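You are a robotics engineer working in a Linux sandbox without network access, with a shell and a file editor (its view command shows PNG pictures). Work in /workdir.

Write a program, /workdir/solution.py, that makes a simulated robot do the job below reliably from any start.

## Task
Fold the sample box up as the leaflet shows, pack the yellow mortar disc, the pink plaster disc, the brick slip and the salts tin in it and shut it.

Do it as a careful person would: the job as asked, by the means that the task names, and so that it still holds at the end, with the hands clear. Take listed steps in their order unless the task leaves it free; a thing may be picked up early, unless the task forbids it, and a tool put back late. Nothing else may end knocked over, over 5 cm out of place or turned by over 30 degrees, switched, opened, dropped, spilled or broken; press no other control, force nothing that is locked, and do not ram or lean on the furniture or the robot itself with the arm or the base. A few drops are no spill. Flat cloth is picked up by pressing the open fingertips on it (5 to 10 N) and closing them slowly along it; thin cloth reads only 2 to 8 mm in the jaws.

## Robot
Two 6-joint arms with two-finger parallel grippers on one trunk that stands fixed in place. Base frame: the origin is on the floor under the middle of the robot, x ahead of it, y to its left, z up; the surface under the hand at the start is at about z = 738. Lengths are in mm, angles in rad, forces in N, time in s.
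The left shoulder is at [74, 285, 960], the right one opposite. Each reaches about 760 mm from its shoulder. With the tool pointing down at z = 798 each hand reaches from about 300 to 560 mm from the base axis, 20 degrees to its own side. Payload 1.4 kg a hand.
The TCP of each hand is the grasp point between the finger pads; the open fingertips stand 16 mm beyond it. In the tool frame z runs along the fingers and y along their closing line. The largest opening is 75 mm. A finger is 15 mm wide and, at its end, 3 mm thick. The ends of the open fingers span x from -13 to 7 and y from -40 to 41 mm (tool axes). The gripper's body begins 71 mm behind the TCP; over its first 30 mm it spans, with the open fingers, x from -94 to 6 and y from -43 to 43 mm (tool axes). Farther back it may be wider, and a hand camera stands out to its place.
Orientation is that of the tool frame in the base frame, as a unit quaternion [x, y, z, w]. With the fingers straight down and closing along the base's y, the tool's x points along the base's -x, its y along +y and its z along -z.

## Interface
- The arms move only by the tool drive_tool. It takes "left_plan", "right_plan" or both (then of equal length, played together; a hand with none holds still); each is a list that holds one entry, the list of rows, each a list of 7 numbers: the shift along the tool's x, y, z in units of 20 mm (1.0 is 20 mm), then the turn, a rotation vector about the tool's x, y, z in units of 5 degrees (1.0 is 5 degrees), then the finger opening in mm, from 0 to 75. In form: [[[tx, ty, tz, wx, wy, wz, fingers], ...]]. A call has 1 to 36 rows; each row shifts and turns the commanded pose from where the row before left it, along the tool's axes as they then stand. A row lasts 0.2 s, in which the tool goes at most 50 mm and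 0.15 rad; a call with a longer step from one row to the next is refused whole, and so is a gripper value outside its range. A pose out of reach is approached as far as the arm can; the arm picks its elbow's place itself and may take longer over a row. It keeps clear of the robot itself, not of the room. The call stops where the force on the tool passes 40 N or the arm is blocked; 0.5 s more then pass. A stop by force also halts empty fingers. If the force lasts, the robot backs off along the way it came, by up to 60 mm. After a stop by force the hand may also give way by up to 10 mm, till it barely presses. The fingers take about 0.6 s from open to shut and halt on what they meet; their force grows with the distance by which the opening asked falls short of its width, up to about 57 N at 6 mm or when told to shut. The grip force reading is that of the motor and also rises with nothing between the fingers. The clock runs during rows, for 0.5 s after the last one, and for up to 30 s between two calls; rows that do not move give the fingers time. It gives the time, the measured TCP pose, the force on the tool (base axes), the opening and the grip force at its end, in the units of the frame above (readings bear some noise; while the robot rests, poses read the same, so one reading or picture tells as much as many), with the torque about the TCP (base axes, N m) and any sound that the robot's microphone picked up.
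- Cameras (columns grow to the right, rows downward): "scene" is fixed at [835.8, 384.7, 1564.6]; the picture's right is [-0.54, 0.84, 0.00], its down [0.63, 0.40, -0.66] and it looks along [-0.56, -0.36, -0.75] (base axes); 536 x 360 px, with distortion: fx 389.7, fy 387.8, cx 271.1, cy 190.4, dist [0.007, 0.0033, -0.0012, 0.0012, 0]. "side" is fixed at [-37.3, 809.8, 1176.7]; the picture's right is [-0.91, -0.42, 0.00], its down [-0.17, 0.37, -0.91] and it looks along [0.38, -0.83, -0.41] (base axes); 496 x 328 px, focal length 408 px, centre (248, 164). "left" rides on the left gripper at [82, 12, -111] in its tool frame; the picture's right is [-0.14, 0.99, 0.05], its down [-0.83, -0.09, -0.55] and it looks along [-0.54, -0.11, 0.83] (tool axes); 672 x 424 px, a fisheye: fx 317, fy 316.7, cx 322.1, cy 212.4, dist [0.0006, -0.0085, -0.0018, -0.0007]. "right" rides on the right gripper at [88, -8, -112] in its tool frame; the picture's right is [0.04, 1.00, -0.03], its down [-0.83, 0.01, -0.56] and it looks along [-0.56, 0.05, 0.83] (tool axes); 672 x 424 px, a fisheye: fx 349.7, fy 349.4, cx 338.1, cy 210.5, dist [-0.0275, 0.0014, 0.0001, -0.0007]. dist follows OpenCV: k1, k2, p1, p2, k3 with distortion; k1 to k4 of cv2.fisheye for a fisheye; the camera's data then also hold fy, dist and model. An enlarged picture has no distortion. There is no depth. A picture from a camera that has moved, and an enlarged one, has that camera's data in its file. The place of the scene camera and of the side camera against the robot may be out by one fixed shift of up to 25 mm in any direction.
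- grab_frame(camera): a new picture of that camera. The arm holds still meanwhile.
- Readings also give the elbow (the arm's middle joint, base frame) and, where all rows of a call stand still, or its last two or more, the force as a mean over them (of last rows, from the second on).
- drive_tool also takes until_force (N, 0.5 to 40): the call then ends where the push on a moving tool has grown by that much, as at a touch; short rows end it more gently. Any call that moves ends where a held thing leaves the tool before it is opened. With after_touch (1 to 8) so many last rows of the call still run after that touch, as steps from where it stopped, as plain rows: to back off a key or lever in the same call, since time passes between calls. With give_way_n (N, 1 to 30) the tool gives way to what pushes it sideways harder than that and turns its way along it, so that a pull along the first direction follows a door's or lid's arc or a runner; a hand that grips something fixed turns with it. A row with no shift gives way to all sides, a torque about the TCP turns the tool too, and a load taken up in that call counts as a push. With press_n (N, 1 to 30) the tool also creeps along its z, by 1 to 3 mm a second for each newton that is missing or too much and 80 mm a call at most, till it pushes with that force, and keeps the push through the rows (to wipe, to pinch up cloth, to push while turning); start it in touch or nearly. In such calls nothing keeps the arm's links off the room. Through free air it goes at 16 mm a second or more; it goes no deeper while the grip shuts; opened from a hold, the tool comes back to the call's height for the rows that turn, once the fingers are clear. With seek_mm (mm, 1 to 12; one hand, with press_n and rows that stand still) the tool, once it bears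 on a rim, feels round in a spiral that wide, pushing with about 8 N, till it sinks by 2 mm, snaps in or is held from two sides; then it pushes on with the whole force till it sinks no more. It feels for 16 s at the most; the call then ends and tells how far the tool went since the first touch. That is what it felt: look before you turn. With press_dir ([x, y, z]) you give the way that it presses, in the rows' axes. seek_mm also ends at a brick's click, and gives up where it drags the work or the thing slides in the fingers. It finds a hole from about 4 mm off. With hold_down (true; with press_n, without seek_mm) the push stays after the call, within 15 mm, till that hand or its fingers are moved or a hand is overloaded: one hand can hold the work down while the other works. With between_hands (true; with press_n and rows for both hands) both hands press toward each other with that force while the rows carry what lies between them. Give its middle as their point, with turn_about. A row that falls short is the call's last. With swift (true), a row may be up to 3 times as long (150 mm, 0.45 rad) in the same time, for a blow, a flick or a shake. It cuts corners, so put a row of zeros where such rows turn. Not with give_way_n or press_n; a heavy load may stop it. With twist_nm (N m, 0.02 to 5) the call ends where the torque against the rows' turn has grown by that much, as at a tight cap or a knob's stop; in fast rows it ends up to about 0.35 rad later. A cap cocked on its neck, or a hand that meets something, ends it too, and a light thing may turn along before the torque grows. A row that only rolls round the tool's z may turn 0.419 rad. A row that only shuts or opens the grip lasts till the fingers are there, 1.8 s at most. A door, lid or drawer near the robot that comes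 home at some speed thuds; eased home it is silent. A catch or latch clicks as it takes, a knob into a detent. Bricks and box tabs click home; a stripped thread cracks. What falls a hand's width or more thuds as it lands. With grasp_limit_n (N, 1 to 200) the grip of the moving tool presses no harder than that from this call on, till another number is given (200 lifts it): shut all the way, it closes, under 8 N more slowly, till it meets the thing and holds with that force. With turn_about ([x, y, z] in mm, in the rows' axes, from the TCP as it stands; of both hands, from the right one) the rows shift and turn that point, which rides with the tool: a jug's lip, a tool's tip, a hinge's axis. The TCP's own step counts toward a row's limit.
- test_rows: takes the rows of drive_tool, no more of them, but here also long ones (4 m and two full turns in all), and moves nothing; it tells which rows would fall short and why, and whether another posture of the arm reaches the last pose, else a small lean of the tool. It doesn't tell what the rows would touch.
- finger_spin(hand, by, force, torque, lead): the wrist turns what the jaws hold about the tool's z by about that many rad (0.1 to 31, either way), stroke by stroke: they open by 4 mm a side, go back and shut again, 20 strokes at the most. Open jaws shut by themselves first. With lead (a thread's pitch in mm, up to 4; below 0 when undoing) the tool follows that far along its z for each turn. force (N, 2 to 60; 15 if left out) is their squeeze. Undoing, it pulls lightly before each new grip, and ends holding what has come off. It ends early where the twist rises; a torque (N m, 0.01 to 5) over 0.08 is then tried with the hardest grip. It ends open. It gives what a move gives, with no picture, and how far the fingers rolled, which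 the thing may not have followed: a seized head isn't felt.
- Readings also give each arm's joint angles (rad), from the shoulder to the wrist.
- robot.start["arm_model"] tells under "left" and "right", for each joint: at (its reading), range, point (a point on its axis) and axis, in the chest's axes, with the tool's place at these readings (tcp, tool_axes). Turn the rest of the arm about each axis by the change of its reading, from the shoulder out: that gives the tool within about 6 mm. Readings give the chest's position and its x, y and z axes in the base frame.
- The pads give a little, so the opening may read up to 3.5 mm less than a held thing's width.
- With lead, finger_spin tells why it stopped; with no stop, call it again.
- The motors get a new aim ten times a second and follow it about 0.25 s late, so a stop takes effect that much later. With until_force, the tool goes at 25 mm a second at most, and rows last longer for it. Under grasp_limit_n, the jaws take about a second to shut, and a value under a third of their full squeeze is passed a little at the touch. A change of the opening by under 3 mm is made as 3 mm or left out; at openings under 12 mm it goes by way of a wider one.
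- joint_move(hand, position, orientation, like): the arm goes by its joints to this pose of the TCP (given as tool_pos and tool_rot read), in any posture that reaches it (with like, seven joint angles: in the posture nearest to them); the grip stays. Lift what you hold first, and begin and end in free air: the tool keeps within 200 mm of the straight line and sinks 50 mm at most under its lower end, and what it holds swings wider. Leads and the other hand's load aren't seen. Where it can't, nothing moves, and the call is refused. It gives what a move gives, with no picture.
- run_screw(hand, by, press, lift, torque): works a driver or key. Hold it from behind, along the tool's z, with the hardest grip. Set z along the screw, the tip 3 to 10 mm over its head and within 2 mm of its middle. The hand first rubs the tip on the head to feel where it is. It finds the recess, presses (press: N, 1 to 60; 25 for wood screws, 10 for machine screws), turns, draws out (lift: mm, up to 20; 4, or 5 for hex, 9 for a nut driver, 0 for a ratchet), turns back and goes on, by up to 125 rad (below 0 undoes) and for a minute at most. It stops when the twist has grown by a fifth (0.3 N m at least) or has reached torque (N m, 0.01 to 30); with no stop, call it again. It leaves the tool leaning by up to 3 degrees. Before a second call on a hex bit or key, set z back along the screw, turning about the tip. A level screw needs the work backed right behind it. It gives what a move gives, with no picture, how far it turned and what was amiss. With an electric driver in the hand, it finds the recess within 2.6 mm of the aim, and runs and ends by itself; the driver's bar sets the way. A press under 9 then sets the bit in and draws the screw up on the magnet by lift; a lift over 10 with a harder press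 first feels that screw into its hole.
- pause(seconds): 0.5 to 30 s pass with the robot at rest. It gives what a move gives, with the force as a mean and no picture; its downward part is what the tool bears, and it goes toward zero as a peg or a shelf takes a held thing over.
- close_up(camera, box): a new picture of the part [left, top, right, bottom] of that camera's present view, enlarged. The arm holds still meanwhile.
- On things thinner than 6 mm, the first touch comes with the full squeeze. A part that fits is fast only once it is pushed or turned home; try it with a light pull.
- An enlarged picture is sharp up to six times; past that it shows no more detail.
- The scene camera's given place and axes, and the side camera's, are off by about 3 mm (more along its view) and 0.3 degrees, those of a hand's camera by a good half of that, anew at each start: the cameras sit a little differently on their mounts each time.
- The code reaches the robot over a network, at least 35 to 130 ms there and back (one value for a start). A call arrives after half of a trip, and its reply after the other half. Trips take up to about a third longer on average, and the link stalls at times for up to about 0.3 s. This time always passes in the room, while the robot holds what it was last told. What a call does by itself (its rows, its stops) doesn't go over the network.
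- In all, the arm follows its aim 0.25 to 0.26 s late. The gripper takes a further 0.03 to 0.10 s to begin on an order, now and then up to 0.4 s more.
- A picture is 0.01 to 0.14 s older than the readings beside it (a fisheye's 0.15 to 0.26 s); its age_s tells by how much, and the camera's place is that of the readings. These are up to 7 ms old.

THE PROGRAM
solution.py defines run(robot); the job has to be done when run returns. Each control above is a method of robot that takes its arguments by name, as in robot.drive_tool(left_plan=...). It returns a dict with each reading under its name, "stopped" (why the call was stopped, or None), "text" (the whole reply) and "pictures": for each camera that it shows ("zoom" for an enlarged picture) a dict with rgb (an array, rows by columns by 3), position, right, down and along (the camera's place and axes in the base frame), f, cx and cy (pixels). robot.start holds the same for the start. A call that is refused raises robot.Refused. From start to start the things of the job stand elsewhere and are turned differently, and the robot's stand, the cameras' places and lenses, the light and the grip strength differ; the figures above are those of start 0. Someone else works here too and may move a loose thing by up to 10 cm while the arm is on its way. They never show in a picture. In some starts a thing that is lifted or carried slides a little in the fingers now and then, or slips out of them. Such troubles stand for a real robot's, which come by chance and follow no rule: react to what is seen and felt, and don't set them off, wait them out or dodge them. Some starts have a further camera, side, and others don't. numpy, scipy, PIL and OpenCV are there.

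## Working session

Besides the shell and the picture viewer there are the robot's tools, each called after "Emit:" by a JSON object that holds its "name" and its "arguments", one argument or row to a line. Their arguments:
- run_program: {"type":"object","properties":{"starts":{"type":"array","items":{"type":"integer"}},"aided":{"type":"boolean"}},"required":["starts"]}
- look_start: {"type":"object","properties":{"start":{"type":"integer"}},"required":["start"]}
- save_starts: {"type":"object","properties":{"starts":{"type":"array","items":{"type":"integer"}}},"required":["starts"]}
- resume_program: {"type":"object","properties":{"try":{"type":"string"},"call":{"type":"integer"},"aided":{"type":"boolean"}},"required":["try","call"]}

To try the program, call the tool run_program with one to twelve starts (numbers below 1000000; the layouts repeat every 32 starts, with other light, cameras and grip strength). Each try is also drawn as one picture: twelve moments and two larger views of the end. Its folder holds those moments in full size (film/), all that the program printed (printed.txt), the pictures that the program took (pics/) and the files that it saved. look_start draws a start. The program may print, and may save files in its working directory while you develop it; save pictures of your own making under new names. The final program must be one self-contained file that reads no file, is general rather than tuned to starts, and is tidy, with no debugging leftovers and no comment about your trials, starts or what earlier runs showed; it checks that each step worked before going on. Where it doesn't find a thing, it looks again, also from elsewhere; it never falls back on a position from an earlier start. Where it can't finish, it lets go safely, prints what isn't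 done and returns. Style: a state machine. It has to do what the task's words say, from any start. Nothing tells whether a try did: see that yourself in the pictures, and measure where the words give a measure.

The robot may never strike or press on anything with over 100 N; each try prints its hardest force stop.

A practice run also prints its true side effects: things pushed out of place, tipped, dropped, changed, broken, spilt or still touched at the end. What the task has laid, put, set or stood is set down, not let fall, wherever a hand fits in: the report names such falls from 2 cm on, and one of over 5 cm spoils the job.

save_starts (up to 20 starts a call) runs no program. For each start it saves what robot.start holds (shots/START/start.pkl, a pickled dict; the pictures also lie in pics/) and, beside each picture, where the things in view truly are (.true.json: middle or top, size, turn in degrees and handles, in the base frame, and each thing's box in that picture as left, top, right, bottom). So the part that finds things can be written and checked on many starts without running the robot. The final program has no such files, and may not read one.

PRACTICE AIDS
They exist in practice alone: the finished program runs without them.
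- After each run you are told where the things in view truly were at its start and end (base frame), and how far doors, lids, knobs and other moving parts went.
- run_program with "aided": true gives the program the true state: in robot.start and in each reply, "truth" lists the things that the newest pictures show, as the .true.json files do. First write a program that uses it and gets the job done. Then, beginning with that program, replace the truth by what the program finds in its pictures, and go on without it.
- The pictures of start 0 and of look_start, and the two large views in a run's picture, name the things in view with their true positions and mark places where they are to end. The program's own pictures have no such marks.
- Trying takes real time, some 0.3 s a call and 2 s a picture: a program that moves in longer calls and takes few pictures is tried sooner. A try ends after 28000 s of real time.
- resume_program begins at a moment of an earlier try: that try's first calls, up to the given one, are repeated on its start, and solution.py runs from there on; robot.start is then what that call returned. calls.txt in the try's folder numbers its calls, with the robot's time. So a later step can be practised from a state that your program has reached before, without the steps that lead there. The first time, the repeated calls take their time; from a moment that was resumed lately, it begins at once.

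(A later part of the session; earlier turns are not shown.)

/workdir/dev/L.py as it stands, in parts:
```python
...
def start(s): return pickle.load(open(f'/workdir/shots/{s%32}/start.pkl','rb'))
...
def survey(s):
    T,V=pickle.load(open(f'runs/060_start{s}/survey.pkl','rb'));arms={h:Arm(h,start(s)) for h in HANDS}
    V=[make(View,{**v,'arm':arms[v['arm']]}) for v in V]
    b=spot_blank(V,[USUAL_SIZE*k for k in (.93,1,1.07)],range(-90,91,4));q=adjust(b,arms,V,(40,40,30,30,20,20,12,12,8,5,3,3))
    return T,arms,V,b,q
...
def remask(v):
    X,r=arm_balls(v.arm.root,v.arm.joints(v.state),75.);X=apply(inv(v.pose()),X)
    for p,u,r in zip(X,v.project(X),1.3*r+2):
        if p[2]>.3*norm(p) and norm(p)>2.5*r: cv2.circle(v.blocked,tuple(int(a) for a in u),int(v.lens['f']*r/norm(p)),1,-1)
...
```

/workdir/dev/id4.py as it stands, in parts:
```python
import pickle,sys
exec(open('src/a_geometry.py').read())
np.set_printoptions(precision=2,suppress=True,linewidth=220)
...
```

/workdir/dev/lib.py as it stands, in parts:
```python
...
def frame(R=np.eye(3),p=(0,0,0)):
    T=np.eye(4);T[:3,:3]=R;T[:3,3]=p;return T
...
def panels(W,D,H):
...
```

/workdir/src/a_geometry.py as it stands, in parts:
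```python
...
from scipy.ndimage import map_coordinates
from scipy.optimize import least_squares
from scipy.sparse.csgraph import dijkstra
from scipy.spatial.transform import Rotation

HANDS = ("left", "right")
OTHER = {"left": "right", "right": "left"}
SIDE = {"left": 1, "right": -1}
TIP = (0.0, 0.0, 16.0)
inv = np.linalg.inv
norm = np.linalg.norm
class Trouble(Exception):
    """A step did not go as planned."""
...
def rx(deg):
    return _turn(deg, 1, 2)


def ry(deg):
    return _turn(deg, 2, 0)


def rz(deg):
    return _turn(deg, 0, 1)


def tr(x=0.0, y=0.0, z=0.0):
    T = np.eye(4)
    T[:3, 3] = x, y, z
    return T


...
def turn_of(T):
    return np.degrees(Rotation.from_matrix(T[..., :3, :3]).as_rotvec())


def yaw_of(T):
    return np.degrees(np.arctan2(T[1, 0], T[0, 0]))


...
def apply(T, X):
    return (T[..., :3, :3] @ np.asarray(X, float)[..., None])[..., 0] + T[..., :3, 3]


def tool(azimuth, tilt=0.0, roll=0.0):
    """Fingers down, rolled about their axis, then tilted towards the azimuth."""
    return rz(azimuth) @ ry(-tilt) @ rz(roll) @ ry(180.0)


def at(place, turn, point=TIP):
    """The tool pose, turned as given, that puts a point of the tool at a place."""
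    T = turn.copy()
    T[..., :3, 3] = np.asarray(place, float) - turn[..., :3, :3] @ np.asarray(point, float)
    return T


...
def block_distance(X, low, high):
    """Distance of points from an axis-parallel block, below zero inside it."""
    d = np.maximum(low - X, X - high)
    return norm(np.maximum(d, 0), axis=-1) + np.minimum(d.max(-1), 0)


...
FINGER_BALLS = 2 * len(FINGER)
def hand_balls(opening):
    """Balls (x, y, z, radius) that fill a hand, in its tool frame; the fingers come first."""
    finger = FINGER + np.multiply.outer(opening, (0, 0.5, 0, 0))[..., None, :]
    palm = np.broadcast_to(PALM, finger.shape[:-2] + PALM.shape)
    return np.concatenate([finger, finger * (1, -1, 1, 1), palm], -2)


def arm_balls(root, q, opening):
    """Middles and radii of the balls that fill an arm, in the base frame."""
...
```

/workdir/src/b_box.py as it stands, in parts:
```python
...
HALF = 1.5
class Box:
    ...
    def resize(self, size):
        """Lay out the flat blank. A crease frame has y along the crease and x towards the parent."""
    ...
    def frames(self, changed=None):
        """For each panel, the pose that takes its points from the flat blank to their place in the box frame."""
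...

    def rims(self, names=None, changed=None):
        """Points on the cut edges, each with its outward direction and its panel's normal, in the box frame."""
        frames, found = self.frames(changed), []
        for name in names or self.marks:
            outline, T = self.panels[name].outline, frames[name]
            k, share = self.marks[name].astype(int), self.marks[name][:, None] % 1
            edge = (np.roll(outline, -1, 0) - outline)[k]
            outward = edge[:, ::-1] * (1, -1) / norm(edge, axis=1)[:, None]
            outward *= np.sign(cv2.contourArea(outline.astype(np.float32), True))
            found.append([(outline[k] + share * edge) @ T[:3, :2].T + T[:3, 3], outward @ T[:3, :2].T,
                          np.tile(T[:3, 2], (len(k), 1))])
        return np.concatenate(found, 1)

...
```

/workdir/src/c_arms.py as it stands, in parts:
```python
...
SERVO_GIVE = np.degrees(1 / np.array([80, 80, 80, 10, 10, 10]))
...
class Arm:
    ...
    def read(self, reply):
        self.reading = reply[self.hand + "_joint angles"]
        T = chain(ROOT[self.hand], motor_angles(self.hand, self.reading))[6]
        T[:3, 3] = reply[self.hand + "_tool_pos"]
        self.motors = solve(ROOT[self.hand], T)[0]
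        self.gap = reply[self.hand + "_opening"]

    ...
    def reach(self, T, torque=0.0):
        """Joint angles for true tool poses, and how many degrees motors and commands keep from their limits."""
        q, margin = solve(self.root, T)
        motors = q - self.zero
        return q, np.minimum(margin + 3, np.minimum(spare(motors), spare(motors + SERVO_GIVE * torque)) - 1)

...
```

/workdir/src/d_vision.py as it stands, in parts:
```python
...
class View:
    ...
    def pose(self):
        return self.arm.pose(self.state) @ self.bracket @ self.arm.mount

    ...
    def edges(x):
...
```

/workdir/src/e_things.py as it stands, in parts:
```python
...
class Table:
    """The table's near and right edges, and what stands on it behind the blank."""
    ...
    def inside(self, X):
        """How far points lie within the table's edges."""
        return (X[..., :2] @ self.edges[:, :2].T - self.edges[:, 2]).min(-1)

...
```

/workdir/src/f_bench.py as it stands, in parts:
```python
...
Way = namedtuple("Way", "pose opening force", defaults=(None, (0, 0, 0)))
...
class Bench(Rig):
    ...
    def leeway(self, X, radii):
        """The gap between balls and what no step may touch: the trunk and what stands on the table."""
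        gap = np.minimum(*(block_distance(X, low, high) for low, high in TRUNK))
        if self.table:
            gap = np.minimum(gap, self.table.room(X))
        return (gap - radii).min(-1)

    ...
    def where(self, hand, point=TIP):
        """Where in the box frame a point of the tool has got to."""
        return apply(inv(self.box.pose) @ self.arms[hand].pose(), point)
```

```bash
cd /workdir && cat > src/g_plans.py <<'EOF'
# --------------------------------------------------------------------------
# The ways in which each step can be done
# --------------------------------------------------------------------------

Pick = namedtuple("Pick", "worth hand how first sweep")
Plan = namedtuple("Plan", "worth pose work hold")
AMPLE = 5.0


class Choices:
    """Ways for a hand to do one thing. Each entry holds a cost, its settings and its key ways in the box frame."""

    def __init__(self, hand, entries, touches=()):
        self.hand, self.touches = hand, touches
        costs, self.hows, ways = zip(*entries)
        self.costs = np.array(costs)
        self.poses, self.openings, self.forces = (
            np.array([[way[k] for way in entry] for entry in ways], float) for k in range(3))


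def down(force):
    return np.array([0.0, 0.0, -force])


def finger(side, opening):
    """The tip of one finger's inner face, in the tool frame."""
    return (0.0, side * opening / 2, 16.0)


def raised(pose, height):
    return tr(0, 0, height - apply(pose, TIP)[2]) @ pose


def standing_on(spot, turn):
    """The pose in which the shut fingers just stand on the flat card."""
    return at((*spot, HALF + 7 * abs(turn[2, 0])), turn)


def press_turns(hand):
    s = -SIDE[hand]
    return [(tilt / 40 + abs(roll) / 120, tool(s * azimuth, tilt, s * roll))
            for azimuth in (0, 30, 60, 90) for tilt in (15, 30, 42) for roll in (-45, 0, 45)]


def presses(hand, spots):
    """Holding the card down at one of the spots, each given with its cost."""
    poses = [(cost + extra, standing_on(spot, turn)) for cost, spot in spots for extra, turn in press_turns(hand)]
    return Choices(hand, [(cost, T, [Way(raised(T, 60), 0), Way(T, 0, down(20))]) for cost, T in poses])


def pinches(hand, poses, box, walls):
    """Holding a standing wall between the fingers."""
    return Choices(hand, [(cost, T, [Way(raised(T, box.H + 20), 50), Way(T, 40)]) for cost, T in poses], walls)


class Flange:
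    """A hand that straddles a panel, its inner finger beside the crease and its outer finger at the cut edge."""

    def __init__(self, box, name, along, side, lean):
        panel = box.panels[name]
        outline = apply(inv(panel.crease), np.pad(panel.outline, ((0, 0), (0, 1))))
        rim = outline[outline[:, 0] < outline[:, 0].min() + 1]
        self.width = -rim[0, 0] - (3 if name == "inner" else 0)
        self.inset = 10 if name == "inner" else min(11, (75 - self.width) / 2)
        self.span = self.width + self.inset
        self.wide = min(75, self.span + 9)
        self.crease = panel.crease @ tr(0, rim[:, 1].mean() + along)
        self.side, self.turn, self.hook = side, rx(lean) @ tool(-90 * side), finger(-side, 75)

    def straddle(self, opening, tilt, z=HALF):
        return self.crease @ at((self.inset, 0, z), ry(tilt) @ self.turn, finger(self.side, opening))

    def hook_at(self, place, force=(0, 0, 0)):
        return Way(self.crease @ at(place, self.turn, self.hook), 75, self.crease[:3, :3] @ force)

    def push(self, angle, force=0.0):
        return self.hook_at(apply(ry(angle), (12 - self.width, 0, -HALF)), apply(ry(angle), (0, 0, force)))

    def pinch_ways(self):
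        return [Way(self.straddle(self.wide, -2.5, 65), self.wide), Way(self.straddle(self.wide, -2.5), 75, down(26)),
                Way(self.straddle(self.span, 35), self.span, down(26))]

    def fold_ways(self):
        return self.pinch_ways() + [self.hook_at((-self.width - 8, 0, 0)), self.push(90, 5), self.push(172, 18)]


def flange_step(box, name):
    """For each hand: its ways to fold a side or a wing, and the other hand's ways to hold the card meanwhile."""
    middle = box.panels[name].outline.mean(0)
    if name.startswith("side"):
        ys = (-box.f + 12, -box.b + 12, box.b - 12, box.f - 12)
    else:
        ys = (box.b + 15, box.f - 12, box.f + 20)
    spots = [(abs(y - middle[1]) / 60, (x, y)) for x in (-45, 0, 45) for y in ys]
    cheapest = min(cost for cost, _ in spots)
    flanges = [(abs(lean) / 16 + abs(along) / 50, Flange(box, name, along, side, lean))
               for along in (-18, 0, 18) for side in (-1, 1) for lean in (-24, -12, 0, 12, 24)]
    return [(Choices(hand, [(cost, flange, flange.fold_ways()) for cost, flange in flanges], box.family(name)),
             presses(OTHER[hand], [(cost - cheapest, spot) for cost, spot in spots])) for hand in HANDS]


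class Ear:
    """Shut fingers that sweep an ear of a standing side round its crease."""

    def __init__(self, box, name, turn):
        self.box, self.name, self.turn = box, name, turn
        self.spot = np.sign(box.panels[name].outline[0]) * (box.a + box.H - 24, box.b + 33)

    def push(self, angle, force=0.0, gap=0.0):
        panel = self.box.panels[self.name]
        T = self.box.frame(self.name, {panel.parent: 90, self.name: angle})
        balls = hand_balls(0.0)[:FINGER_BALLS]
        X = apply(inv(T) @ at(apply(T, (*self.spot, 0)), self.turn), balls[:, :3])
        over = block_distance(X[:, :2], panel.outline.min(0), panel.outline.max(0)) < balls[:, 3]
        depth = (X[over, 2] + balls[over, 3]).max() + HALF + gap
        return Way(at(apply(T, (*self.spot, -depth)), self.turn), 0, T[:3, 2] * force)

    def ways(self):
        ways = [self.push(angle, force) for angle, force in ((-55, 0), (30, 0), (100, 2), (165, 3))]
        return [Way(raised(ways[0].pose, self.box.H + 20), 0)] + ways


def ear_step(box, name):
    sx, sy = np.sign(box.panels[name].outline[0])
    hand = "left" if sy > 0 else "right"
    ears = [(abs(azimuth - 50) / 40 + abs(tilt - 15) / 25 + abs(roll + 20) / 60,
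             Ear(box, name, tool(-sy * azimuth, tilt, -sy * roll)))
            for azimuth in (10, 30, 50, 70) for tilt in (10, 22, 34) for roll in (-50, -20, 10)]
    holds = [(abs(y - 35) / 50 + tilt / 50, at((sx * box.a, -sy * y, box.H - 28), tool(90 * sy, tilt)))
             for y in (15, 35, 55) for tilt in (10, 20, 30, 38, 45)]
    return [(Choices(hand, [(cost, ear, ear.ways()) for cost, ear in ears], [name]),
             pinches(OTHER[hand], holds, box, box.family(box.panels[name].parent)))]


class Front:
    """A hand that raises the front wall and rolls the inner wall over the ears."""

    def __init__(self, box, tilt):
        self.box, self.turn, self.flange = box, tool(0, tilt), Flange(box, "inner", 0, 1, -tilt)
        self.opening = box.H - 12
        self.pusher = finger(1, self.opening + 3)

    def place(self, out, up):
        """A place given in wall heights before the front crease and above it."""
        return 0, -self.box.b - out * self.box.H, up * self.box.H

    def hook_at(self, place, force=(0, 0, 0)):
        return Way(at(place, rx(10) @ self.turn, self.flange.hook), 75, force)

    def lift(self, wall, roll):
        T = self.box.frame("inner", {"front": wall, "top": roll / 2, "inner": roll / 2})
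        return self.hook_at(apply(T, (0, 1 - self.box.end, -HALF)) + down(7), (0, 4 if wall < 20 else 2, 1))

    def push_at(self, place, lean=20, force=(0, 0, 0)):
        return Way(at(place, rx(lean) @ self.turn, self.pusher), self.opening, force)

    def roll(self, angle):
        return self.push_at(apply(tr(0, 3.5 - self.box.b, self.box.H) @ rx(-angle), (0, 0, self.box.H - 20)))

    def astride(self, opening, z, force=0.0):
        return Way(at((0, max(opening, 12) / 2 - self.box.b - HALF, z), self.turn), opening, down(force))

    def ways(self):
        return self.flange.pinch_ways() + [self.lift(65, 25), self.push_at(self.place(2.2, 0.8)), self.roll(0),
                                           self.roll(90), self.astride(0, 15, 33)]


def front_step(box):
    fronts = [(abs(tilt - 10) / 10, Front(box, tilt)) for tilt in (0, 10, 20)]
    spots = [(y / 100, (x, y)) for x in (-30, 0, 30) for y in (45, box.b - 15)]
    return [(Choices("right", [(cost, front, front.ways()) for cost, front in fronts],
                     box.family("front") + ["front earL", "front earR"]), presses("left", spots))]


class Lid:
    """The left hand at the lid: it pinches the flap, or it pushes with shut fingers."""
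    FLANK = (0.0, -5.0, -4.0)

    def __init__(self, box, tilt, x=0.0, highest=85.0):
        self.box, self.turn, self.x, self.highest = box, tool(0, tilt), x, highest
        self.flange = Flange(box, "flap", x, -1, min(tilt, 20))

    def pinch(self, back, flap, distance=24, force=0.0):
        T = self.box.frame("flap", {"back": back, "lid": 0, "flap": flap})
        return Way(at(apply(T, (self.x, self.box.L + distance, 0)), rx(max(38, back + flap) - 90) @ self.turn), 0,
                   apply(rx(back), (0, force, 0)))

    def swing(self, back):
        return self.pinch(back, 34 - back / 3, force=1.5)

    def carry(self, back):
        edge = apply(self.box.frame("lid", {"back": back, "lid": 0}), (self.x, self.box.L, -HALF))
        return Way(at(edge, rx(-45) @ self.turn, self.FLANK), 0)

    def push(self, back, lid, share, force=(0, 0, 0)):
        spot = (self.x, self.box.f + share * (self.box.L - self.box.f), -4)
        return Way(at(apply(self.box.frame("lid", {"back": back, "lid": lid}), spot), rx(-45) @ self.turn), 0, force)

    def behind(self, z):
        return Way(at((self.x, self.box.L + 50, z), rx(-45) @ self.turn), 0)

    def crease_ways(self):
        return self.flange.pinch_ways() + [self.pinch(0, 15, 70), self.swing(45), self.swing(self.highest), self.pinch(0, 120)]

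    def shut_ways(self):
        return [self.behind(110), self.behind(12), self.carry(40), self.carry(70), self.push(92, 0, 0.3),
                self.push(92, 20, 0.65), self.push(92, 60, 0.65), self.push(92, 90, 0.65, down(12))]


def back_step(box):
    lids = [(abs(tilt - 10) / 25 + abs(x) / 30 + (85 - highest) / 15, Lid(box, tilt, x, highest))
            for tilt in (0, 10, 20, 30) for x in (-20, 0) for highest in (85, 70)]
    spots = [(abs(y - 40) / 60, (x, y)) for x in (-25, 0, 25) for y in (10, 40)]
    return [(Choices("left", [(cost, lid, lid.crease_ways()) for cost, lid in lids], box.family("back")),
             presses("right", spots))]


def stop_at(box, y, z, force=(0, 0, 0)):
    """The right hand's shut fingers before the front wall, placed from the middle of its top."""
    return Way(at((0, y - box.b, box.H + z), rx(35) @ tool(0, 10)), 0, force)


def shut_step(box):
    lids = [(abs(tilt - 10) / 15, Lid(box, tilt)) for tilt in (0, 10, 20, 30)]
    holds = [(abs(tilt - 38) / 20, at((36 - box.a, 3 - box.b, box.H - 22), tool(0, tilt))) for tilt in (20, 30, 38)]
    stops = [stop_at(box, -60, -14), stop_at(box, -45, 45)]
    return [(Choices("left", [(cost, lid, lid.shut_ways()) for cost, lid in lids], box.family("back")),
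             Choices("right", [(cost, T, [Way(raised(T, box.H + 20), 50), Way(T, 30)] + stops) for cost, T in holds],
                     box.family("front") + box.family("sideL")))]


def drag_step(box, shift):
    """Both hands press on the flat card and take it along by the shift, given in the box frame."""
    flat, choices = box.flat(), []
    for hand in HANDS:
        s = SIDE[hand]
        ys = [(y, name) for y, name in ((-box.f - 25, "inner"), (-box.b - 25, "front"), (-40, "floor"), (20, "floor"),
                                        (box.b + 30, "back"), (box.f + 40, "lid"), (box.f + 110, "lid"))
              if name in flat and (y > 0 if s > 0 else y < 50)]
        poses = [(cost + abs(x) / 100 + abs(y - 50 - 130 * s) / 100, standing_on((x, y), turn))
                 for x in (-50, 0) for y, _ in ys for cost, turn in press_turns(hand)]
        choices.append(Choices(hand, [(cost / 2, T, [Way(raised(T, 65), 0), Way(T, 0, down(12)), Way(shift @ T, 0, down(12)),
                                                     Way(shift @ raised(T, 65), 0)]) for cost, T in poses]))
    return [tuple(choices)]


class Planner(Bench):
    """Chooses how a step is done, and where the box has to lie for it."""

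    def footing(self, choices, pose):
        """How far the fingertips that come down keep within the table's edges."""
        tips = choices.openings[..., None, None] * [[0, 0.5, 0], [0, -0.5, 0]] + TIP
        tips = apply(choices.poses[:, :, None], tips)
        depth = self.table.inside(apply(pose[..., None, None, None, :, :], tips))
        return np.where(tips[..., 2] < 12, depth, np.inf).min((-1, -2))

    def fit(self, choices, ways=None, samples=()):
        """How far the hand keeps from the table, from the standing card that it may not touch and from samples."""
        balls = hand_balls(choices.openings[:, :ways])
        X, radii = apply(choices.poses[:, :ways, None], balls[..., :3]), balls[..., 3]
        gap = X[..., 2] + np.where(np.arange(X.shape[-2]) < FINGER_BALLS, 100, 0)
        gap = np.minimum(gap, self.box.distance(X, skip=[*choices.touches, *self.box.flat()]))
        for sample in samples:
            gap = np.minimum(gap, sample.distance(apply(self.box.pose, X)))
        return (gap - radii).min((-1, -2))

    def rate(self, choices, pose, fit):
        """The choices that can be carried out with the box at the pose, the best first."""
        arm = self.arms[choices.hand]
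        q, margin = arm.reach(pose @ choices.poses)
        worth = np.min([margin.min(1), (self.footing(choices, pose) - 6) / 2, fit], 0)
        kept = np.flatnonzero(worth > 0)
        if not len(kept):
            return []
        q, openings = q[kept], choices.openings[kept]
        torque = self.torque(choices.hand, q, choices.forces[kept] @ pose[:3, :3].T)
        X, radii = arm_balls(arm.root, q, openings)
        told = arm_balls(arm.root, q + SERVO_GIVE * torque, openings)[0][:, choices.forces.any((0, 2))]
        sweep = np.concatenate([X, told], 1).reshape(len(kept), -1, 3)
        radii = np.resize(radii, sweep.shape[1])
        worth = np.min([worth[kept], arm.reach(pose @ choices.poses[kept], torque)[1].min(1),
                        (self.leeway(sweep, radii) - 12) / 3], 0)
        picks = [Pick(w, choices.hand, choices.hows[k], Way(choices.poses[k, 0], choices.openings[k, 0]), (X, radii))
                 for w, k, X in zip(np.minimum(worth, AMPLE) - choices.costs[kept], kept, sweep)]
        return sorted((pick for pick, w in zip(picks, worth) if w > 0), key=lambda pick: -pick.worth)

    def plan_at(self, step, fits, pose):
        """The best plan for a step with the box at the pose, or None."""
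        best = Plan(-np.inf, pose, None, None)
        for (working, holding), (work_fit, hold_fit) in zip(step, fits):
            works = self.rate(working, pose, work_fit)[:8]
            holds = self.rate(holding, pose, hold_fit) if works else []
            for work in works:
                near = KDTree(work.sweep[0])
                for hold in holds:
                    worth = work.worth + hold.worth - AMPLE
                    if worth <= best.worth:
                        break
                    distance, k = near.query(hold.sweep[0], 6)
                    gap = (distance - work.sweep[1][k] - hold.sweep[1][:, None]).min()
                    worth -= max(0, 30 - gap) / 4
                    if gap > 8 and worth > best.worth:
                        best = Plan(worth, pose, work, hold)
        return best if best.work else None

    def ease(self, poses):
        """How far a box at each pose keeps from sliding off the table and from what stands on it."""
        box = self.box
        rim = apply(poses[:, None], box.rims()[0][::3])
        floor = apply(poses[:, None], np.pad(box.panels["floor"].outline, ((0, 0), (0, 1))))
        lid = apply(poses, (0, (box.f + box.L) / 2, 0))
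        return np.min([self.table.room(rim).min(1) - 12, self.table.inside(floor).min(1) + 25,
                       self.table.inside(lid) - 15], 0)

    def plan(self, step):
        """The best plan for a step: where the box lies, if that will do, else at a better place nearby."""
        fits = [[self.fit(choices) for choices in pair] for pair in step]
        best = self.plan_at(step, fits, self.box.pose)
        if best and best.worth > 1.5:
            return best
        poses = np.array([tr(x, y, self.box.pose[2, 3]) @ rz(yaw)
                          for x in range(280, 590, 15) for y in range(-175, 230, 25) for yaw in range(-40, 41, 10)])
        poses = poses[self.ease(poses) > 12]
        shift = inv(self.box.pose) @ poses
        front = apply(poses, (0, self.box.rims()[0][:, 1].min(), 0))
        cost = (1 + norm(shift[:, :2, 3], axis=1) / 150 + abs(turn_of(shift)[:, 2]) / 50 + abs(turn_of(poses)[:, 2]) / 50
                + np.maximum(0, 150 - front[:, :2] @ self.table.edges[1, :2] + self.table.edges[1, 2]) / 15)

        def hope(choices, poses):
            margin = self.arms[choices.hand].reach(poses[:, None, None] @ choices.poses)[1].min(-1)
            parts = apply(choices.poses[:, :, None], [(-44, 0, -90), (-44, 0, -200), (70, 0, -110), (0, 0, -10)])
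            room = self.table.room(apply(poses[:, None, None, None], parts)).min((-1, -2))
            worth = np.min([margin - 3, (self.footing(choices, poses) - 14) / 2, (room - 65) / 3], 0)
            return np.where(worth > -1, np.minimum(worth, AMPLE) - choices.costs, -99).max(1)

        hopes = np.full(len(poses), -99.0)
        for working, holding in step:
            worth = hope(working, poses) - cost
            likely = np.argsort(-worth)[:250]
            hopes[likely] = np.maximum(hopes[likely], worth[likely] + hope(holding, poses[likely]) - AMPLE)
        for _ in range(60):
            k = hopes.argmax()
            if hopes[k] <= (best.worth if best else -50):
                break
            plan = self.plan_at(step, fits, poses[k])
            if plan and (not best or min(hopes[k], plan.worth - cost[k]) > best.worth):
                best = plan._replace(worth=min(hopes[k], plan.worth - cost[k]))
            hopes -= 0.3 * (norm(apply(poses, (0, 80, 0)) - apply(poses[k], (0, 80, 0)), axis=1) < 30)
            hopes[k] = -99
        if not best:
            raise Trouble("the hands can't do this step anywhere on the table")
        return best


EOF
python3 - <<'EOF'
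p='src/a_geometry.py';s=open(p).read()
s=s.replace('from scipy.optimize import least_squares\n','').replace('from scipy.spatial.transform','from scipy.spatial import KDTree\nfrom scipy.spatial.transform')
open(p,'w').write(s)
p='src/b_box.py';s=open(p).read()
s=s.replace('''    def rims(self''','''    def frame(self, name, changed):
        p = self.panels[name]
        T = p.crease @ ry(changed.get(name, self.angles[name])) @ inv(p.crease)
        return self.frame(p.parent, changed) @ T if p.parent else T

    def family(self, name):
        """A panel and all that hang from it."""
        return [name] + [n for child, p in self.panels.items() if p.parent == name for n in self.family(child)]

    def flat(self):
        """The panels that lie on the table, or that a light touch lays there."""
        return [name for name, T in self.frames().items() if T[2, 2] > 0.93]

    def rims(self''')
open(p,'w').write(s)
EOF
cat > dev/t.py <<'EOF'
exec(open('dev/L.py').read())
for s in map(int,sys.argv[1:]):
    T,arms,V,b,q=survey(s);[remask(v) for v in V]
    class R: start=start(s)
    g=Planner(R);g.arms=arms;g.box=b;g.table=Table(V,b);print(s,b.size[:3],b.pose[:2,3])
    for n,f,ch in [(n,lambda n=n:flange_step(b,n),{n:90}) for n in ('sideL','sideR')]+[(n,lambda n=n:ear_step(b,n),{n:90}) for n in ('back earL','back earR','front earR','front earL')]+[('front',lambda:front_step(b),dict(front=90,top=90,inner=90)),('back',lambda:back_step(b),dict(flap=55))]+[(n,lambda n=n:flange_step(b,n),{n:95}) for n in ('wingL','wingR')]+[('shut',lambda:shut_step(b),{})]:
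        t=time.time()
        try:
            p=g.plan(f());print('  %-10s %.1f'%(n,p.worth),p.work.hand,'%.1f %.1f'%(p.work.worth,p.hold.worth),'' if p.pose is b.pose else (p.pose[:2,3],round(yaw_of(p.pose))),'%.1fs'%(time.time()-t));b.pose=p.pose
        except Trouble as e: print('  ',n,e,[[g.fit(c).max().round(1) for c in pr] for pr in f()])
        b.angles.update(ch)
EOF
python3 dev/t.py 1 3 10 14 19
```

```text
1 [176.  186.7  54.1] [337.7 187.5]
  sideL      0.8 left 3.1 4.2 (array([370., 200.]), 0) 23.4s
  sideR      1.2 left 4.6 3.0 (array([310., 150.]), 0) 14.8s
  back earL  0.9 left 3.7 3.7 (array([385., 150.]), 0) 0.8s
  back earR  2.1 left 4.2 4.4 (array([310., 150.]), 0) 0.5s
  front earR 3.8 right 4.7 4.1  0.0s
  front earL 1.7 right 4.7 4.1 (array([415., 150.]), 10) 0.8s
  front      2.4 right 4.0 3.4  0.0s
  back       2.4 left 5.0 4.2 (array([415., 100.]), 10) 0.5s
  wingL      0.4 left 4.6 3.0 (array([385., -50.]), 0) 14.8s
  wingR      1.1 left 4.6 3.0 (array([310., -75.]), 0) 9.8s
  shut       2.5 left 4.3 5.0 (array([430., -75.]), 0) 0.3s
3 [200.4 193.5  48.8] [268.5 236.9]
  sideL      0.2 left 4.6 2.8 (array([385., 200.]), 20) 19.4s
  sideR      1.5 left 5.0 3.1 (array([355., 175.]), 10) 11.4s
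  back earL  0.0 left 3.7 3.8 (array([385., -25.]), 0) 0.7s
  back earR  3.8 left 4.7 4.1  0.0s
  front earR 3.8 right 4.7 4.1  0.0s
  front earL 2.6 right 3.7 3.8  0.0s
  front      3.8 right 5.0 3.8  0.0s
  back       3.6 left 4.3 4.2  0.1s
  wingL      1.6 left 4.6 3.7 (array([ 445., -125.]), 0) 13.5s
  wingR      1.5 left 4.6 3.3 (array([ 430., -125.]), 10) 10.7s
  shut       5.0 left 5.0 5.0  0.0s
10 [186.1 184.9  51.1] [477.1 270.9]
  sideL      2.7 left 4.6 3.0  0.1s
  sideR      1.9 left 3.3 3.6  0.1s
  back earL  3.5 left 4.8 3.7  0.0s
  back earR  1.6 left 4.7 4.1 (array([400., 150.]), 0) 0.5s
  front earR 3.6 right 4.2 4.4  0.0s
  front earL 2.4 right 3.7 3.7  0.0s
  front      2.2 right 4.0 3.2  0.1s
  back       2.3 left 4.6 4.2 (array([415.,  75.]), 0) 0.6s
  wingL      1.4 left 5.0 2.6 (array([445.,  75.]), 0) 3.3s
  wingR      2.6 left 5.0 2.6  0.2s
  shut       4.3 left 4.3 5.0  0.0s
14 [173.6 195.4  50.9] [524.9 274.3]
  sideL      0.3 left 4.6 3.1 (array([475., 225.]), 0) 3.6s
  sideR      1.7 left 5.0 3.0 (array([430., 225.]), 0) 5.5s
  back earL  3.5 left 4.8 3.7  0.0s
  back earR  2.4 left 4.7 4.1 (array([400., 175.]), 0) 0.4s
  front earR 3.6 right 4.2 4.4  0.0s
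  front earL 2.6 right 3.7 3.8  0.0s
  front      2.1 right 5.0 3.8 (array([415.,  75.]), 0) 0.3s
  back       3.8 left 4.6 4.2  0.1s
  wingL      1.6 left 5.0 3.0 (array([460.,  50.]), 0) 1.7s
  wingR      3.0 left 5.0 3.0  0.2s
  shut       4.3 left 4.3 5.0  0.0s
19 [181.1 195.6  51.2] [509.1  46.9]
  sideL      2.3 left 3.5 3.8  0.1s
  sideR      1.3 left 5.0 3.0 (array([430., 100.]), 0) 4.3s
  back earL  3.3 left 4.2 4.1  0.0s
  back earR  3.8 left 4.7 4.1  0.0s
  front earR 3.6 right 4.2 4.4  0.0s
  front earL 3.3 right 4.2 4.1  0.0s
  front      2.4 right 4.0 3.4  0.1s
  back       3.2 left 4.2 4.0  0.1s
  wingL      -0.4 left 3.7 3.6 (array([550., -50.]), 10) 2.0s
  wingR      1.3 left 4.6 3.3 (array([505.,   0.]), 10) 9.8s
  shut       5.0 left 5.0 5.0  0.0s
```

```bash
cd /workdir && wc -l src/*.py dev/*.py && cat src/a_geometry.py src/b_box.py
```

```text
   206 src/a_geometry.py
   113 src/b_box.py
   150 src/c_arms.py
   163 src/d_vision.py
   126 src/e_things.py
   135 src/f_bench.py
   354 src/g_plans.py
    25 dev/L.py
    81 dev/base.py
    26 dev/cam.py
    24 dev/dry.py
    12 dev/e.py
    19 dev/e1.py
    19 dev/e2.py
    11 dev/e3.py
    25 dev/e_close.py
    31 dev/e_close2.py
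    32 dev/e_over.py
    12 dev/e_tuck.py
    13 dev/e_wings.py
    19 dev/fake.py
    22 dev/id1.py
    17 dev/id2.py
    24 dev/id3.py
    23 dev/id4.py
     8 dev/kp.py
   399 dev/lib.py
    10 dev/mont.py
    72 dev/ops.py
    14 dev/ortho.py
   152 dev/rig.py
    11 dev/summ.py
    11 dev/t.py
    94 dev/vis.py
    46 dev/x_data.py
    13 dev/x_survey.py
  2512 total
"""Fold the sample box, pack the four samples in it and shut it.

Lengths are in mm, angles in degrees, forces in N; poses are 4x4 matrices.
The box frame lies in the middle of the box's floor, y towards the lid, z up.
"""
from collections import namedtuple

import cv2
import numpy as np
from scipy.ndimage import map_coordinates
from scipy.sparse.csgraph import dijkstra
from scipy.spatial import KDTree
from scipy.spatial.transform import Rotation

HANDS = ("left", "right")
OTHER = {"left": "right", "right": "left"}
SIDE = {"left": 1, "right": -1}
TIP = (0.0, 0.0, 16.0)
inv = np.linalg.inv
norm = np.linalg.norm


class Trouble(Exception):
    """A step did not go as planned."""


# --------------------------------------------------------------------------
# Geometry
# --------------------------------------------------------------------------

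def _turn(deg, i, j):
    a = np.radians(deg)
    T = np.zeros(np.shape(a) + (4, 4)) + np.eye(4)
    T[..., i, i] = T[..., j, j] = np.cos(a)
    T[..., j, i] = np.sin(a)
    T[..., i, j] = -np.sin(a)
    return T


def rx(deg):
    return _turn(deg, 1, 2)


def ry(deg):
    return _turn(deg, 2, 0)


def rz(deg):
    return _turn(deg, 0, 1)


def tr(x=0.0, y=0.0, z=0.0):
    T = np.eye(4)
    T[:3, 3] = x, y, z
    return T


def rigid(v):
    """The pose with shift v[:3] and rotation vector v[3:]."""
    T = tr(*v[:3])
    T[:3, :3] = Rotation.from_rotvec(np.radians(v[3:])).as_matrix()
    return T


def turn_of(T):
    return np.degrees(Rotation.from_matrix(T[..., :3, :3]).as_rotvec())


def yaw_of(T):
    return np.degrees(np.arctan2(T[1, 0], T[0, 0]))


def wrap(deg, period=360.0):
    return (deg + period / 2) % period - period / 2


def apply(T, X):
    return (T[..., :3, :3] @ np.asarray(X, float)[..., None])[..., 0] + T[..., :3, 3]


def tool(azimuth, tilt=0.0, roll=0.0):
    """Fingers down, rolled about their axis, then tilted towards the azimuth."""
    return rz(azimuth) @ ry(-tilt) @ rz(roll) @ ry(180.0)


def at(place, turn, point=TIP):
    """The tool pose, turned as given, that puts a point of the tool at a place."""
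    T = turn.copy()
    T[..., :3, 3] = np.asarray(place, float) - turn[..., :3, :3] @ np.asarray(point, float)
    return T


def between(A, B, shares, point=TIP):
    """Poses on the way from A to B, along which the point goes straight."""
    t = np.asarray(shares, float)[:, None]
    T = np.tile(np.eye(4), (len(t), 1, 1))
    T[:, :3, :3] = A[:3, :3] @ Rotation.from_rotvec(t * np.radians(turn_of(inv(A) @ B))).as_matrix()
    return at((1 - t) * apply(A, point) + t * apply(B, point), T, point)


def block_distance(X, low, high):
    """Distance of points from an axis-parallel block, below zero inside it."""
    d = np.maximum(low - X, X - high)
    return norm(np.maximum(d, 0), axis=-1) + np.minimum(d.max(-1), 0)


# --------------------------------------------------------------------------
# The arms' build
# --------------------------------------------------------------------------

ROOT = {"left": tr(60, 300, 960), "right": tr(60, -300, 960)}
LOW = np.array([-147.8, -88.0, -88.0, -88.0, -88.0, -118.0])
HIGH = np.array([147.8, 118.0, 85.0, 88.0, 88.0, 118.0])
AXES = (2, 1, 1, 1, 2, 0)
MASSES = ((1, (0, 0, 190), 1.3), (2, (150, 0, 50), 1.0), (3, (60, 0, 30), 0.45),
          (4, (30, 0, 0), 0.4), (6, (-44, 0, -90), 0.6), (6, (70, 0, -115), 0.12))
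TRUNK = ((np.array([-80, -440, 820]), np.array([160, 440, 880])),
         (np.array([-60, -50, 0]), np.array([50, 50, 1800])))


def motor_angles(hand, reading):
    """The six joints that move, from the seven that are read."""
    s = 1 if hand == "right" else -1
    q = np.degrees(reading)
    return np.array([s * q[0], q[1], q[3] - 90, q[4], s * (90 - q[5]), s * q[6]])


def chain(root, q):
    """The frames of the six links and of the tool."""
    q = np.moveaxis(q, -1, 0)
    F = [root @ rz(q[0])]
    for step in (tr(20) @ ry(q[1]), tr(0, 0, 264) @ ry(q[2]), tr(245, 0, 60) @ ry(q[3]),
                 tr(74) @ rz(q[4]), rx(q[5]), tr(166.3, 0, -44) @ ry(90.0)):
        F.append(F[-1] @ step)
    return F


def solve(root, T):
    """Joint angles for tool poses, and how many degrees they keep from the limits."""
    T = inv(root) @ T
    w = apply(T, (-44, 0, -166.3))
    a1 = np.arctan2(w[..., 1], w[..., 0])
    M = rz(-np.degrees(a1)) @ T @ ry(-90.0)
    a5 = np.arcsin(np.clip(M[..., 1, 0], -1, 1))
    a6 = np.arctan2(-M[..., 1, 2], M[..., 1, 1])
    pitch = (np.arctan2(-M[..., 2, 0], M[..., 0, 0]) + 2) % (2 * np.pi) - 2
    r = np.hypot(w[..., 0], w[..., 1]) - 20 - 74 * np.cos(pitch)
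    z = w[..., 2] + 74 * np.sin(pitch)
    upper, fore, d = 264.0, np.hypot(245, 60), np.hypot(r, z)
    bend = np.arccos(np.clip((d * d - upper ** 2 - fore ** 2) / (2 * upper * fore), -1, 1))
    a2 = np.arctan2(r, z) - np.arctan2(fore * np.sin(bend), upper + fore * np.cos(bend))
    a3 = bend - np.arctan2(245, 60)
    q = np.degrees(np.stack([a1, a2, a3, pitch - a2 - a3, a5, a6], -1))
    return q, np.minimum(spare(q), 0.4 * (upper + fore - d))


def spare(q):
    return np.minimum(q - LOW, HIGH - q).min(-1)


def levers(F, X):
    """Joint torques (N m) for each newton along x, y and z at the point X."""
    return np.stack([np.cross(F[j][..., :3, k], X - F[j][..., :3, 3]) for j, k in enumerate(AXES)], -2) / 1000


def weight_torques(F):
    """The torques with which the joints hold the arm up."""
    return sum(9.81 * mass * levers(F, apply(F[link], middle))[..., 2] * (np.arange(6) <= link)
               for link, middle, mass in MASSES)


FINGER = np.array([(x, r - 1, z, r) for z, r, xs in (
    (12, 4, (3, -5)), (0, 4, (3, -6, -16)), (-14, 6, (1, -12, -26)), (-29, 8, (-1, -19, -37)),
    (-45, 10, (-3, -27, -52)), (-64, 13, (-6, -31, -56, -81))) for x in xs], float)
PALM = np.array([(x, y, -86, 18) for x in (-77, -44, -11) for y in (-28, 0, 28)]
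                + [(-44, 0, z, 32) for z in (-112, -140, -166)]
                + [(x, 0, -122, 11) for x in (0, 20, 40, 60)] + [(92, 0, -122, 26)], float)
LIMBS = ((3, (70, 0, 62), 40), (3, (37, 0, 10), 36), (3, (0, 0, 0), 42), (2, (200, 0, 60), 36),
         (2, (150, 0, 60), 36), (2, (100, 0, 58), 38), (2, (50, 0, 45), 42), (2, (0, 0, 0), 48),
         (1, (0, 0, 200), 44), (1, (0, 0, 135), 44))
FINGER_BALLS = 2 * len(FINGER)


def hand_balls(opening):
    """Balls (x, y, z, radius) that fill a hand, in its tool frame; the fingers come first."""
    finger = FINGER + np.multiply.outer(opening, (0, 0.5, 0, 0))[..., None, :]
    palm = np.broadcast_to(PALM, finger.shape[:-2] + PALM.shape)
    return np.concatenate([finger, finger * (1, -1, 1, 1), palm], -2)


def arm_balls(root, q, opening):
    """Middles and radii of the balls that fill an arm, in the base frame."""
    F = chain(root, q)
    balls = hand_balls(opening)
    middles = [apply(F[6][..., None, :, :], balls[..., :3])]
    middles += [apply(F[link], middle)[..., None, :] for link, middle, _ in LIMBS]
    return np.concatenate(middles, -2), np.r_[hand_balls(0.0)[:, 3], [r for _, _, r in LIMBS]]


def ball_gap(one, other):
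    """The narrowest gap between two sets of balls."""
    (X, r), (Y, s) = one, other
    square = (X * X).sum(-1)[..., :, None] + (Y * Y).sum(-1)[..., None, :] - 2 * X @ np.swapaxes(Y, -1, -2)
    return (np.sqrt(np.maximum(square, 0)) - r[:, None] - s).min((-1, -2))


# --------------------------------------------------------------------------
# The box
# --------------------------------------------------------------------------

Panel = namedtuple("Panel", "parent crease outline cut")
HALF = 1.5


class Box:
    """The card's panels, their fold angles and the place of the whole."""

    def __init__(self, size, pose):
        self.pose = pose
        self.resize(size)
        self.angles = dict.fromkeys(self.panels, 0.0)
        self.marks = {}
        for name, p in self.panels.items():
            counts = (norm(np.roll(p.outline, -1, 0) - p.outline, axis=1) / 6).astype(int)
            if p.cut:
                self.marks[name] = np.concatenate([k + (np.arange(counts[k]) + 0.5) / max(counts[k], 1) for k in p.cut])

    def resize(self, size):
        """Lay out the flat blank. A crease frame has y along the crease and x towards the parent."""
        self.size = np.array(size, float)
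        W, D, H, front_ear, back_ear = size
        a, b = W / 2, D / 2
        f, w = b + H, H - 7.3
        L, roll, end = f + D - 11, f + 7, f + H + 5.9
        self.a, self.b, self.H, self.f, self.L, self.w, self.end = a, b, H, f, L, w, end
        tab, half = 0.6 * (a - 8), 0.09 * W
        self.panels = {}

        def add(name, parent, crease, outline, cut):
            self.panels[name] = Panel(parent, crease, np.array(outline, float), list(cut))

        def both(points):
            return points + [(-x, y) for x, y in points[::-1]]

        add("floor", None, np.eye(4), both([(a, -b), (a, b)]), [])
        add("front", "floor", tr(0, -b) @ rz(90), both([(a, -b), (a + 1, -f)]), [0, 2])
        add("top", "front", tr(0, -f) @ rz(90), both([(a - 3, -f), (a - 3, -roll)]), [0, 2])
        add("inner", "top", tr(0, -roll) @ rz(90),
            both([(a - 3, -roll), (a - 6, -end), (tab + half + 1, -end), (tab + half - 1, -end - 3),
                  (tab - half + 1, -end - 3), (tab - half - 1, -end)]), range(11))
        add("back", "floor", tr(0, b) @ rz(-90), both([(a, b), (a, f)]), [0, 2])
        add("lid", "back", tr(0, f) @ rz(-90), both([(a - 4, f), (a - 4, L)]), [])
        add("flap", "lid", tr(0, L) @ rz(-90), both([(a - 9, L), (a - 21, L + w + 0.4)]), range(3))
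        for side, s in (("L", -1), ("R", 1)):
            flip, inward, c = np.array([s, 1]), rz(90 + 90 * s), b - 3.5
            add("side" + side, "floor", tr(s * a) @ inward, flip * [(a, -c), (a + H, -c), (a + H, c), (a, c)], [1])
            for ear, d, far in (("front ear", -1, c + 0.27 * W + front_ear), ("back ear", 1, f + back_ear)):
                add(ear + side, "side" + side, tr(s * a, d * c) @ rz(-90 * d), np.array([s, d]) * [
                    (a + 3, c), (a + 3, far), (a + H - 11.5, far), (a + H - 1.5, far - 20), (a + H - 1.5, c)], range(4))
            add("wing" + side, "lid", tr(s * (a - 5)) @ inward, flip * (np.array([
                (0, 5), (0.2 * w, 6.5), (0.43 * w, 13), (0.6 * w, 23), (0.8 * w, 37), (w, 54),
                (w, L - f - 23), (0, L - f - 5.5)]) + (a - 5, f)), range(7))

    def frames(self, changed=None):
        """For each panel, the pose that takes its points from the flat blank to their place in the box frame."""
        angles = {**self.angles, **(changed or {})}
        T = {None: np.eye(4)}
        for name, p in self.panels.items():
            T[name] = T[p.parent] @ p.crease @ ry(angles[name]) @ inv(p.crease)
        del T[None]
        return T

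    def frame(self, name, changed):
        p = self.panels[name]
        T = p.crease @ ry(changed.get(name, self.angles[name])) @ inv(p.crease)
        return self.frame(p.parent, changed) @ T if p.parent else T

    def family(self, name):
        """A panel and all that hang from it."""
        return [name] + [n for child, p in self.panels.items() if p.parent == name for n in self.family(child)]

    def flat(self):
        """The panels that lie on the table, or that a light touch lays there."""
        return [name for name, T in self.frames().items() if T[2, 2] > 0.93]

    def rims(self, names=None, changed=None):
        """Points on the cut edges, each with its outward direction and its panel's normal, in the box frame."""
        frames, found = self.frames(changed), []
        for name in names or self.marks:
            outline, T = self.panels[name].outline, frames[name]
            k, share = self.marks[name].astype(int), self.marks[name][:, None] % 1
            edge = (np.roll(outline, -1, 0) - outline)[k]
            outward = edge[:, ::-1] * (1, -1) / norm(edge, axis=1)[:, None]
            outward *= np.sign(cv2.contourArea(outline.astype(np.float32), True))
            found.append([(outline[k] + share * edge) @ T[:3, :2].T + T[:3, 3], outward @ T[:3, :2].T,
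                          np.tile(T[:3, 2], (len(k), 1))])
        return np.concatenate(found, 1)

    def hides(self, X, eye, changed=None):
        """Which points lie behind the card, seen from the eye; all in the box frame."""
        hidden = np.zeros(len(X), bool)
        for name, T in self.frames(changed).items():
            Y, e, outline = (X - T[:3, 3]) @ T[:3, :3], (eye - T[:3, 3]) @ T[:3, :3], self.panels[name].outline
            hit = (Y + (e - Y) * Y[:, 2:] / (Y[:, 2:] - e[2] + 1e-9))[:, :2]
            hidden |= ((Y[:, 2] * np.sign(e[2]) < -HALF - 0.2)
                       & (block_distance(hit, outline.min(0), outline.max(0)) < 2))
        return hidden

    def distance(self, X, changed=None, skip=()):
        """Distance from the card of points given in the box frame."""
        d = np.inf
        for name, T in self.frames(changed).items():
            if name not in skip:
                outline = self.panels[name].outline
                d = np.minimum(d, block_distance((X - T[:3, 3]) @ T[:3, :3],
                                                 np.r_[outline.min(0), -HALF], np.r_[outline.max(0), HALF]))
        return d
```

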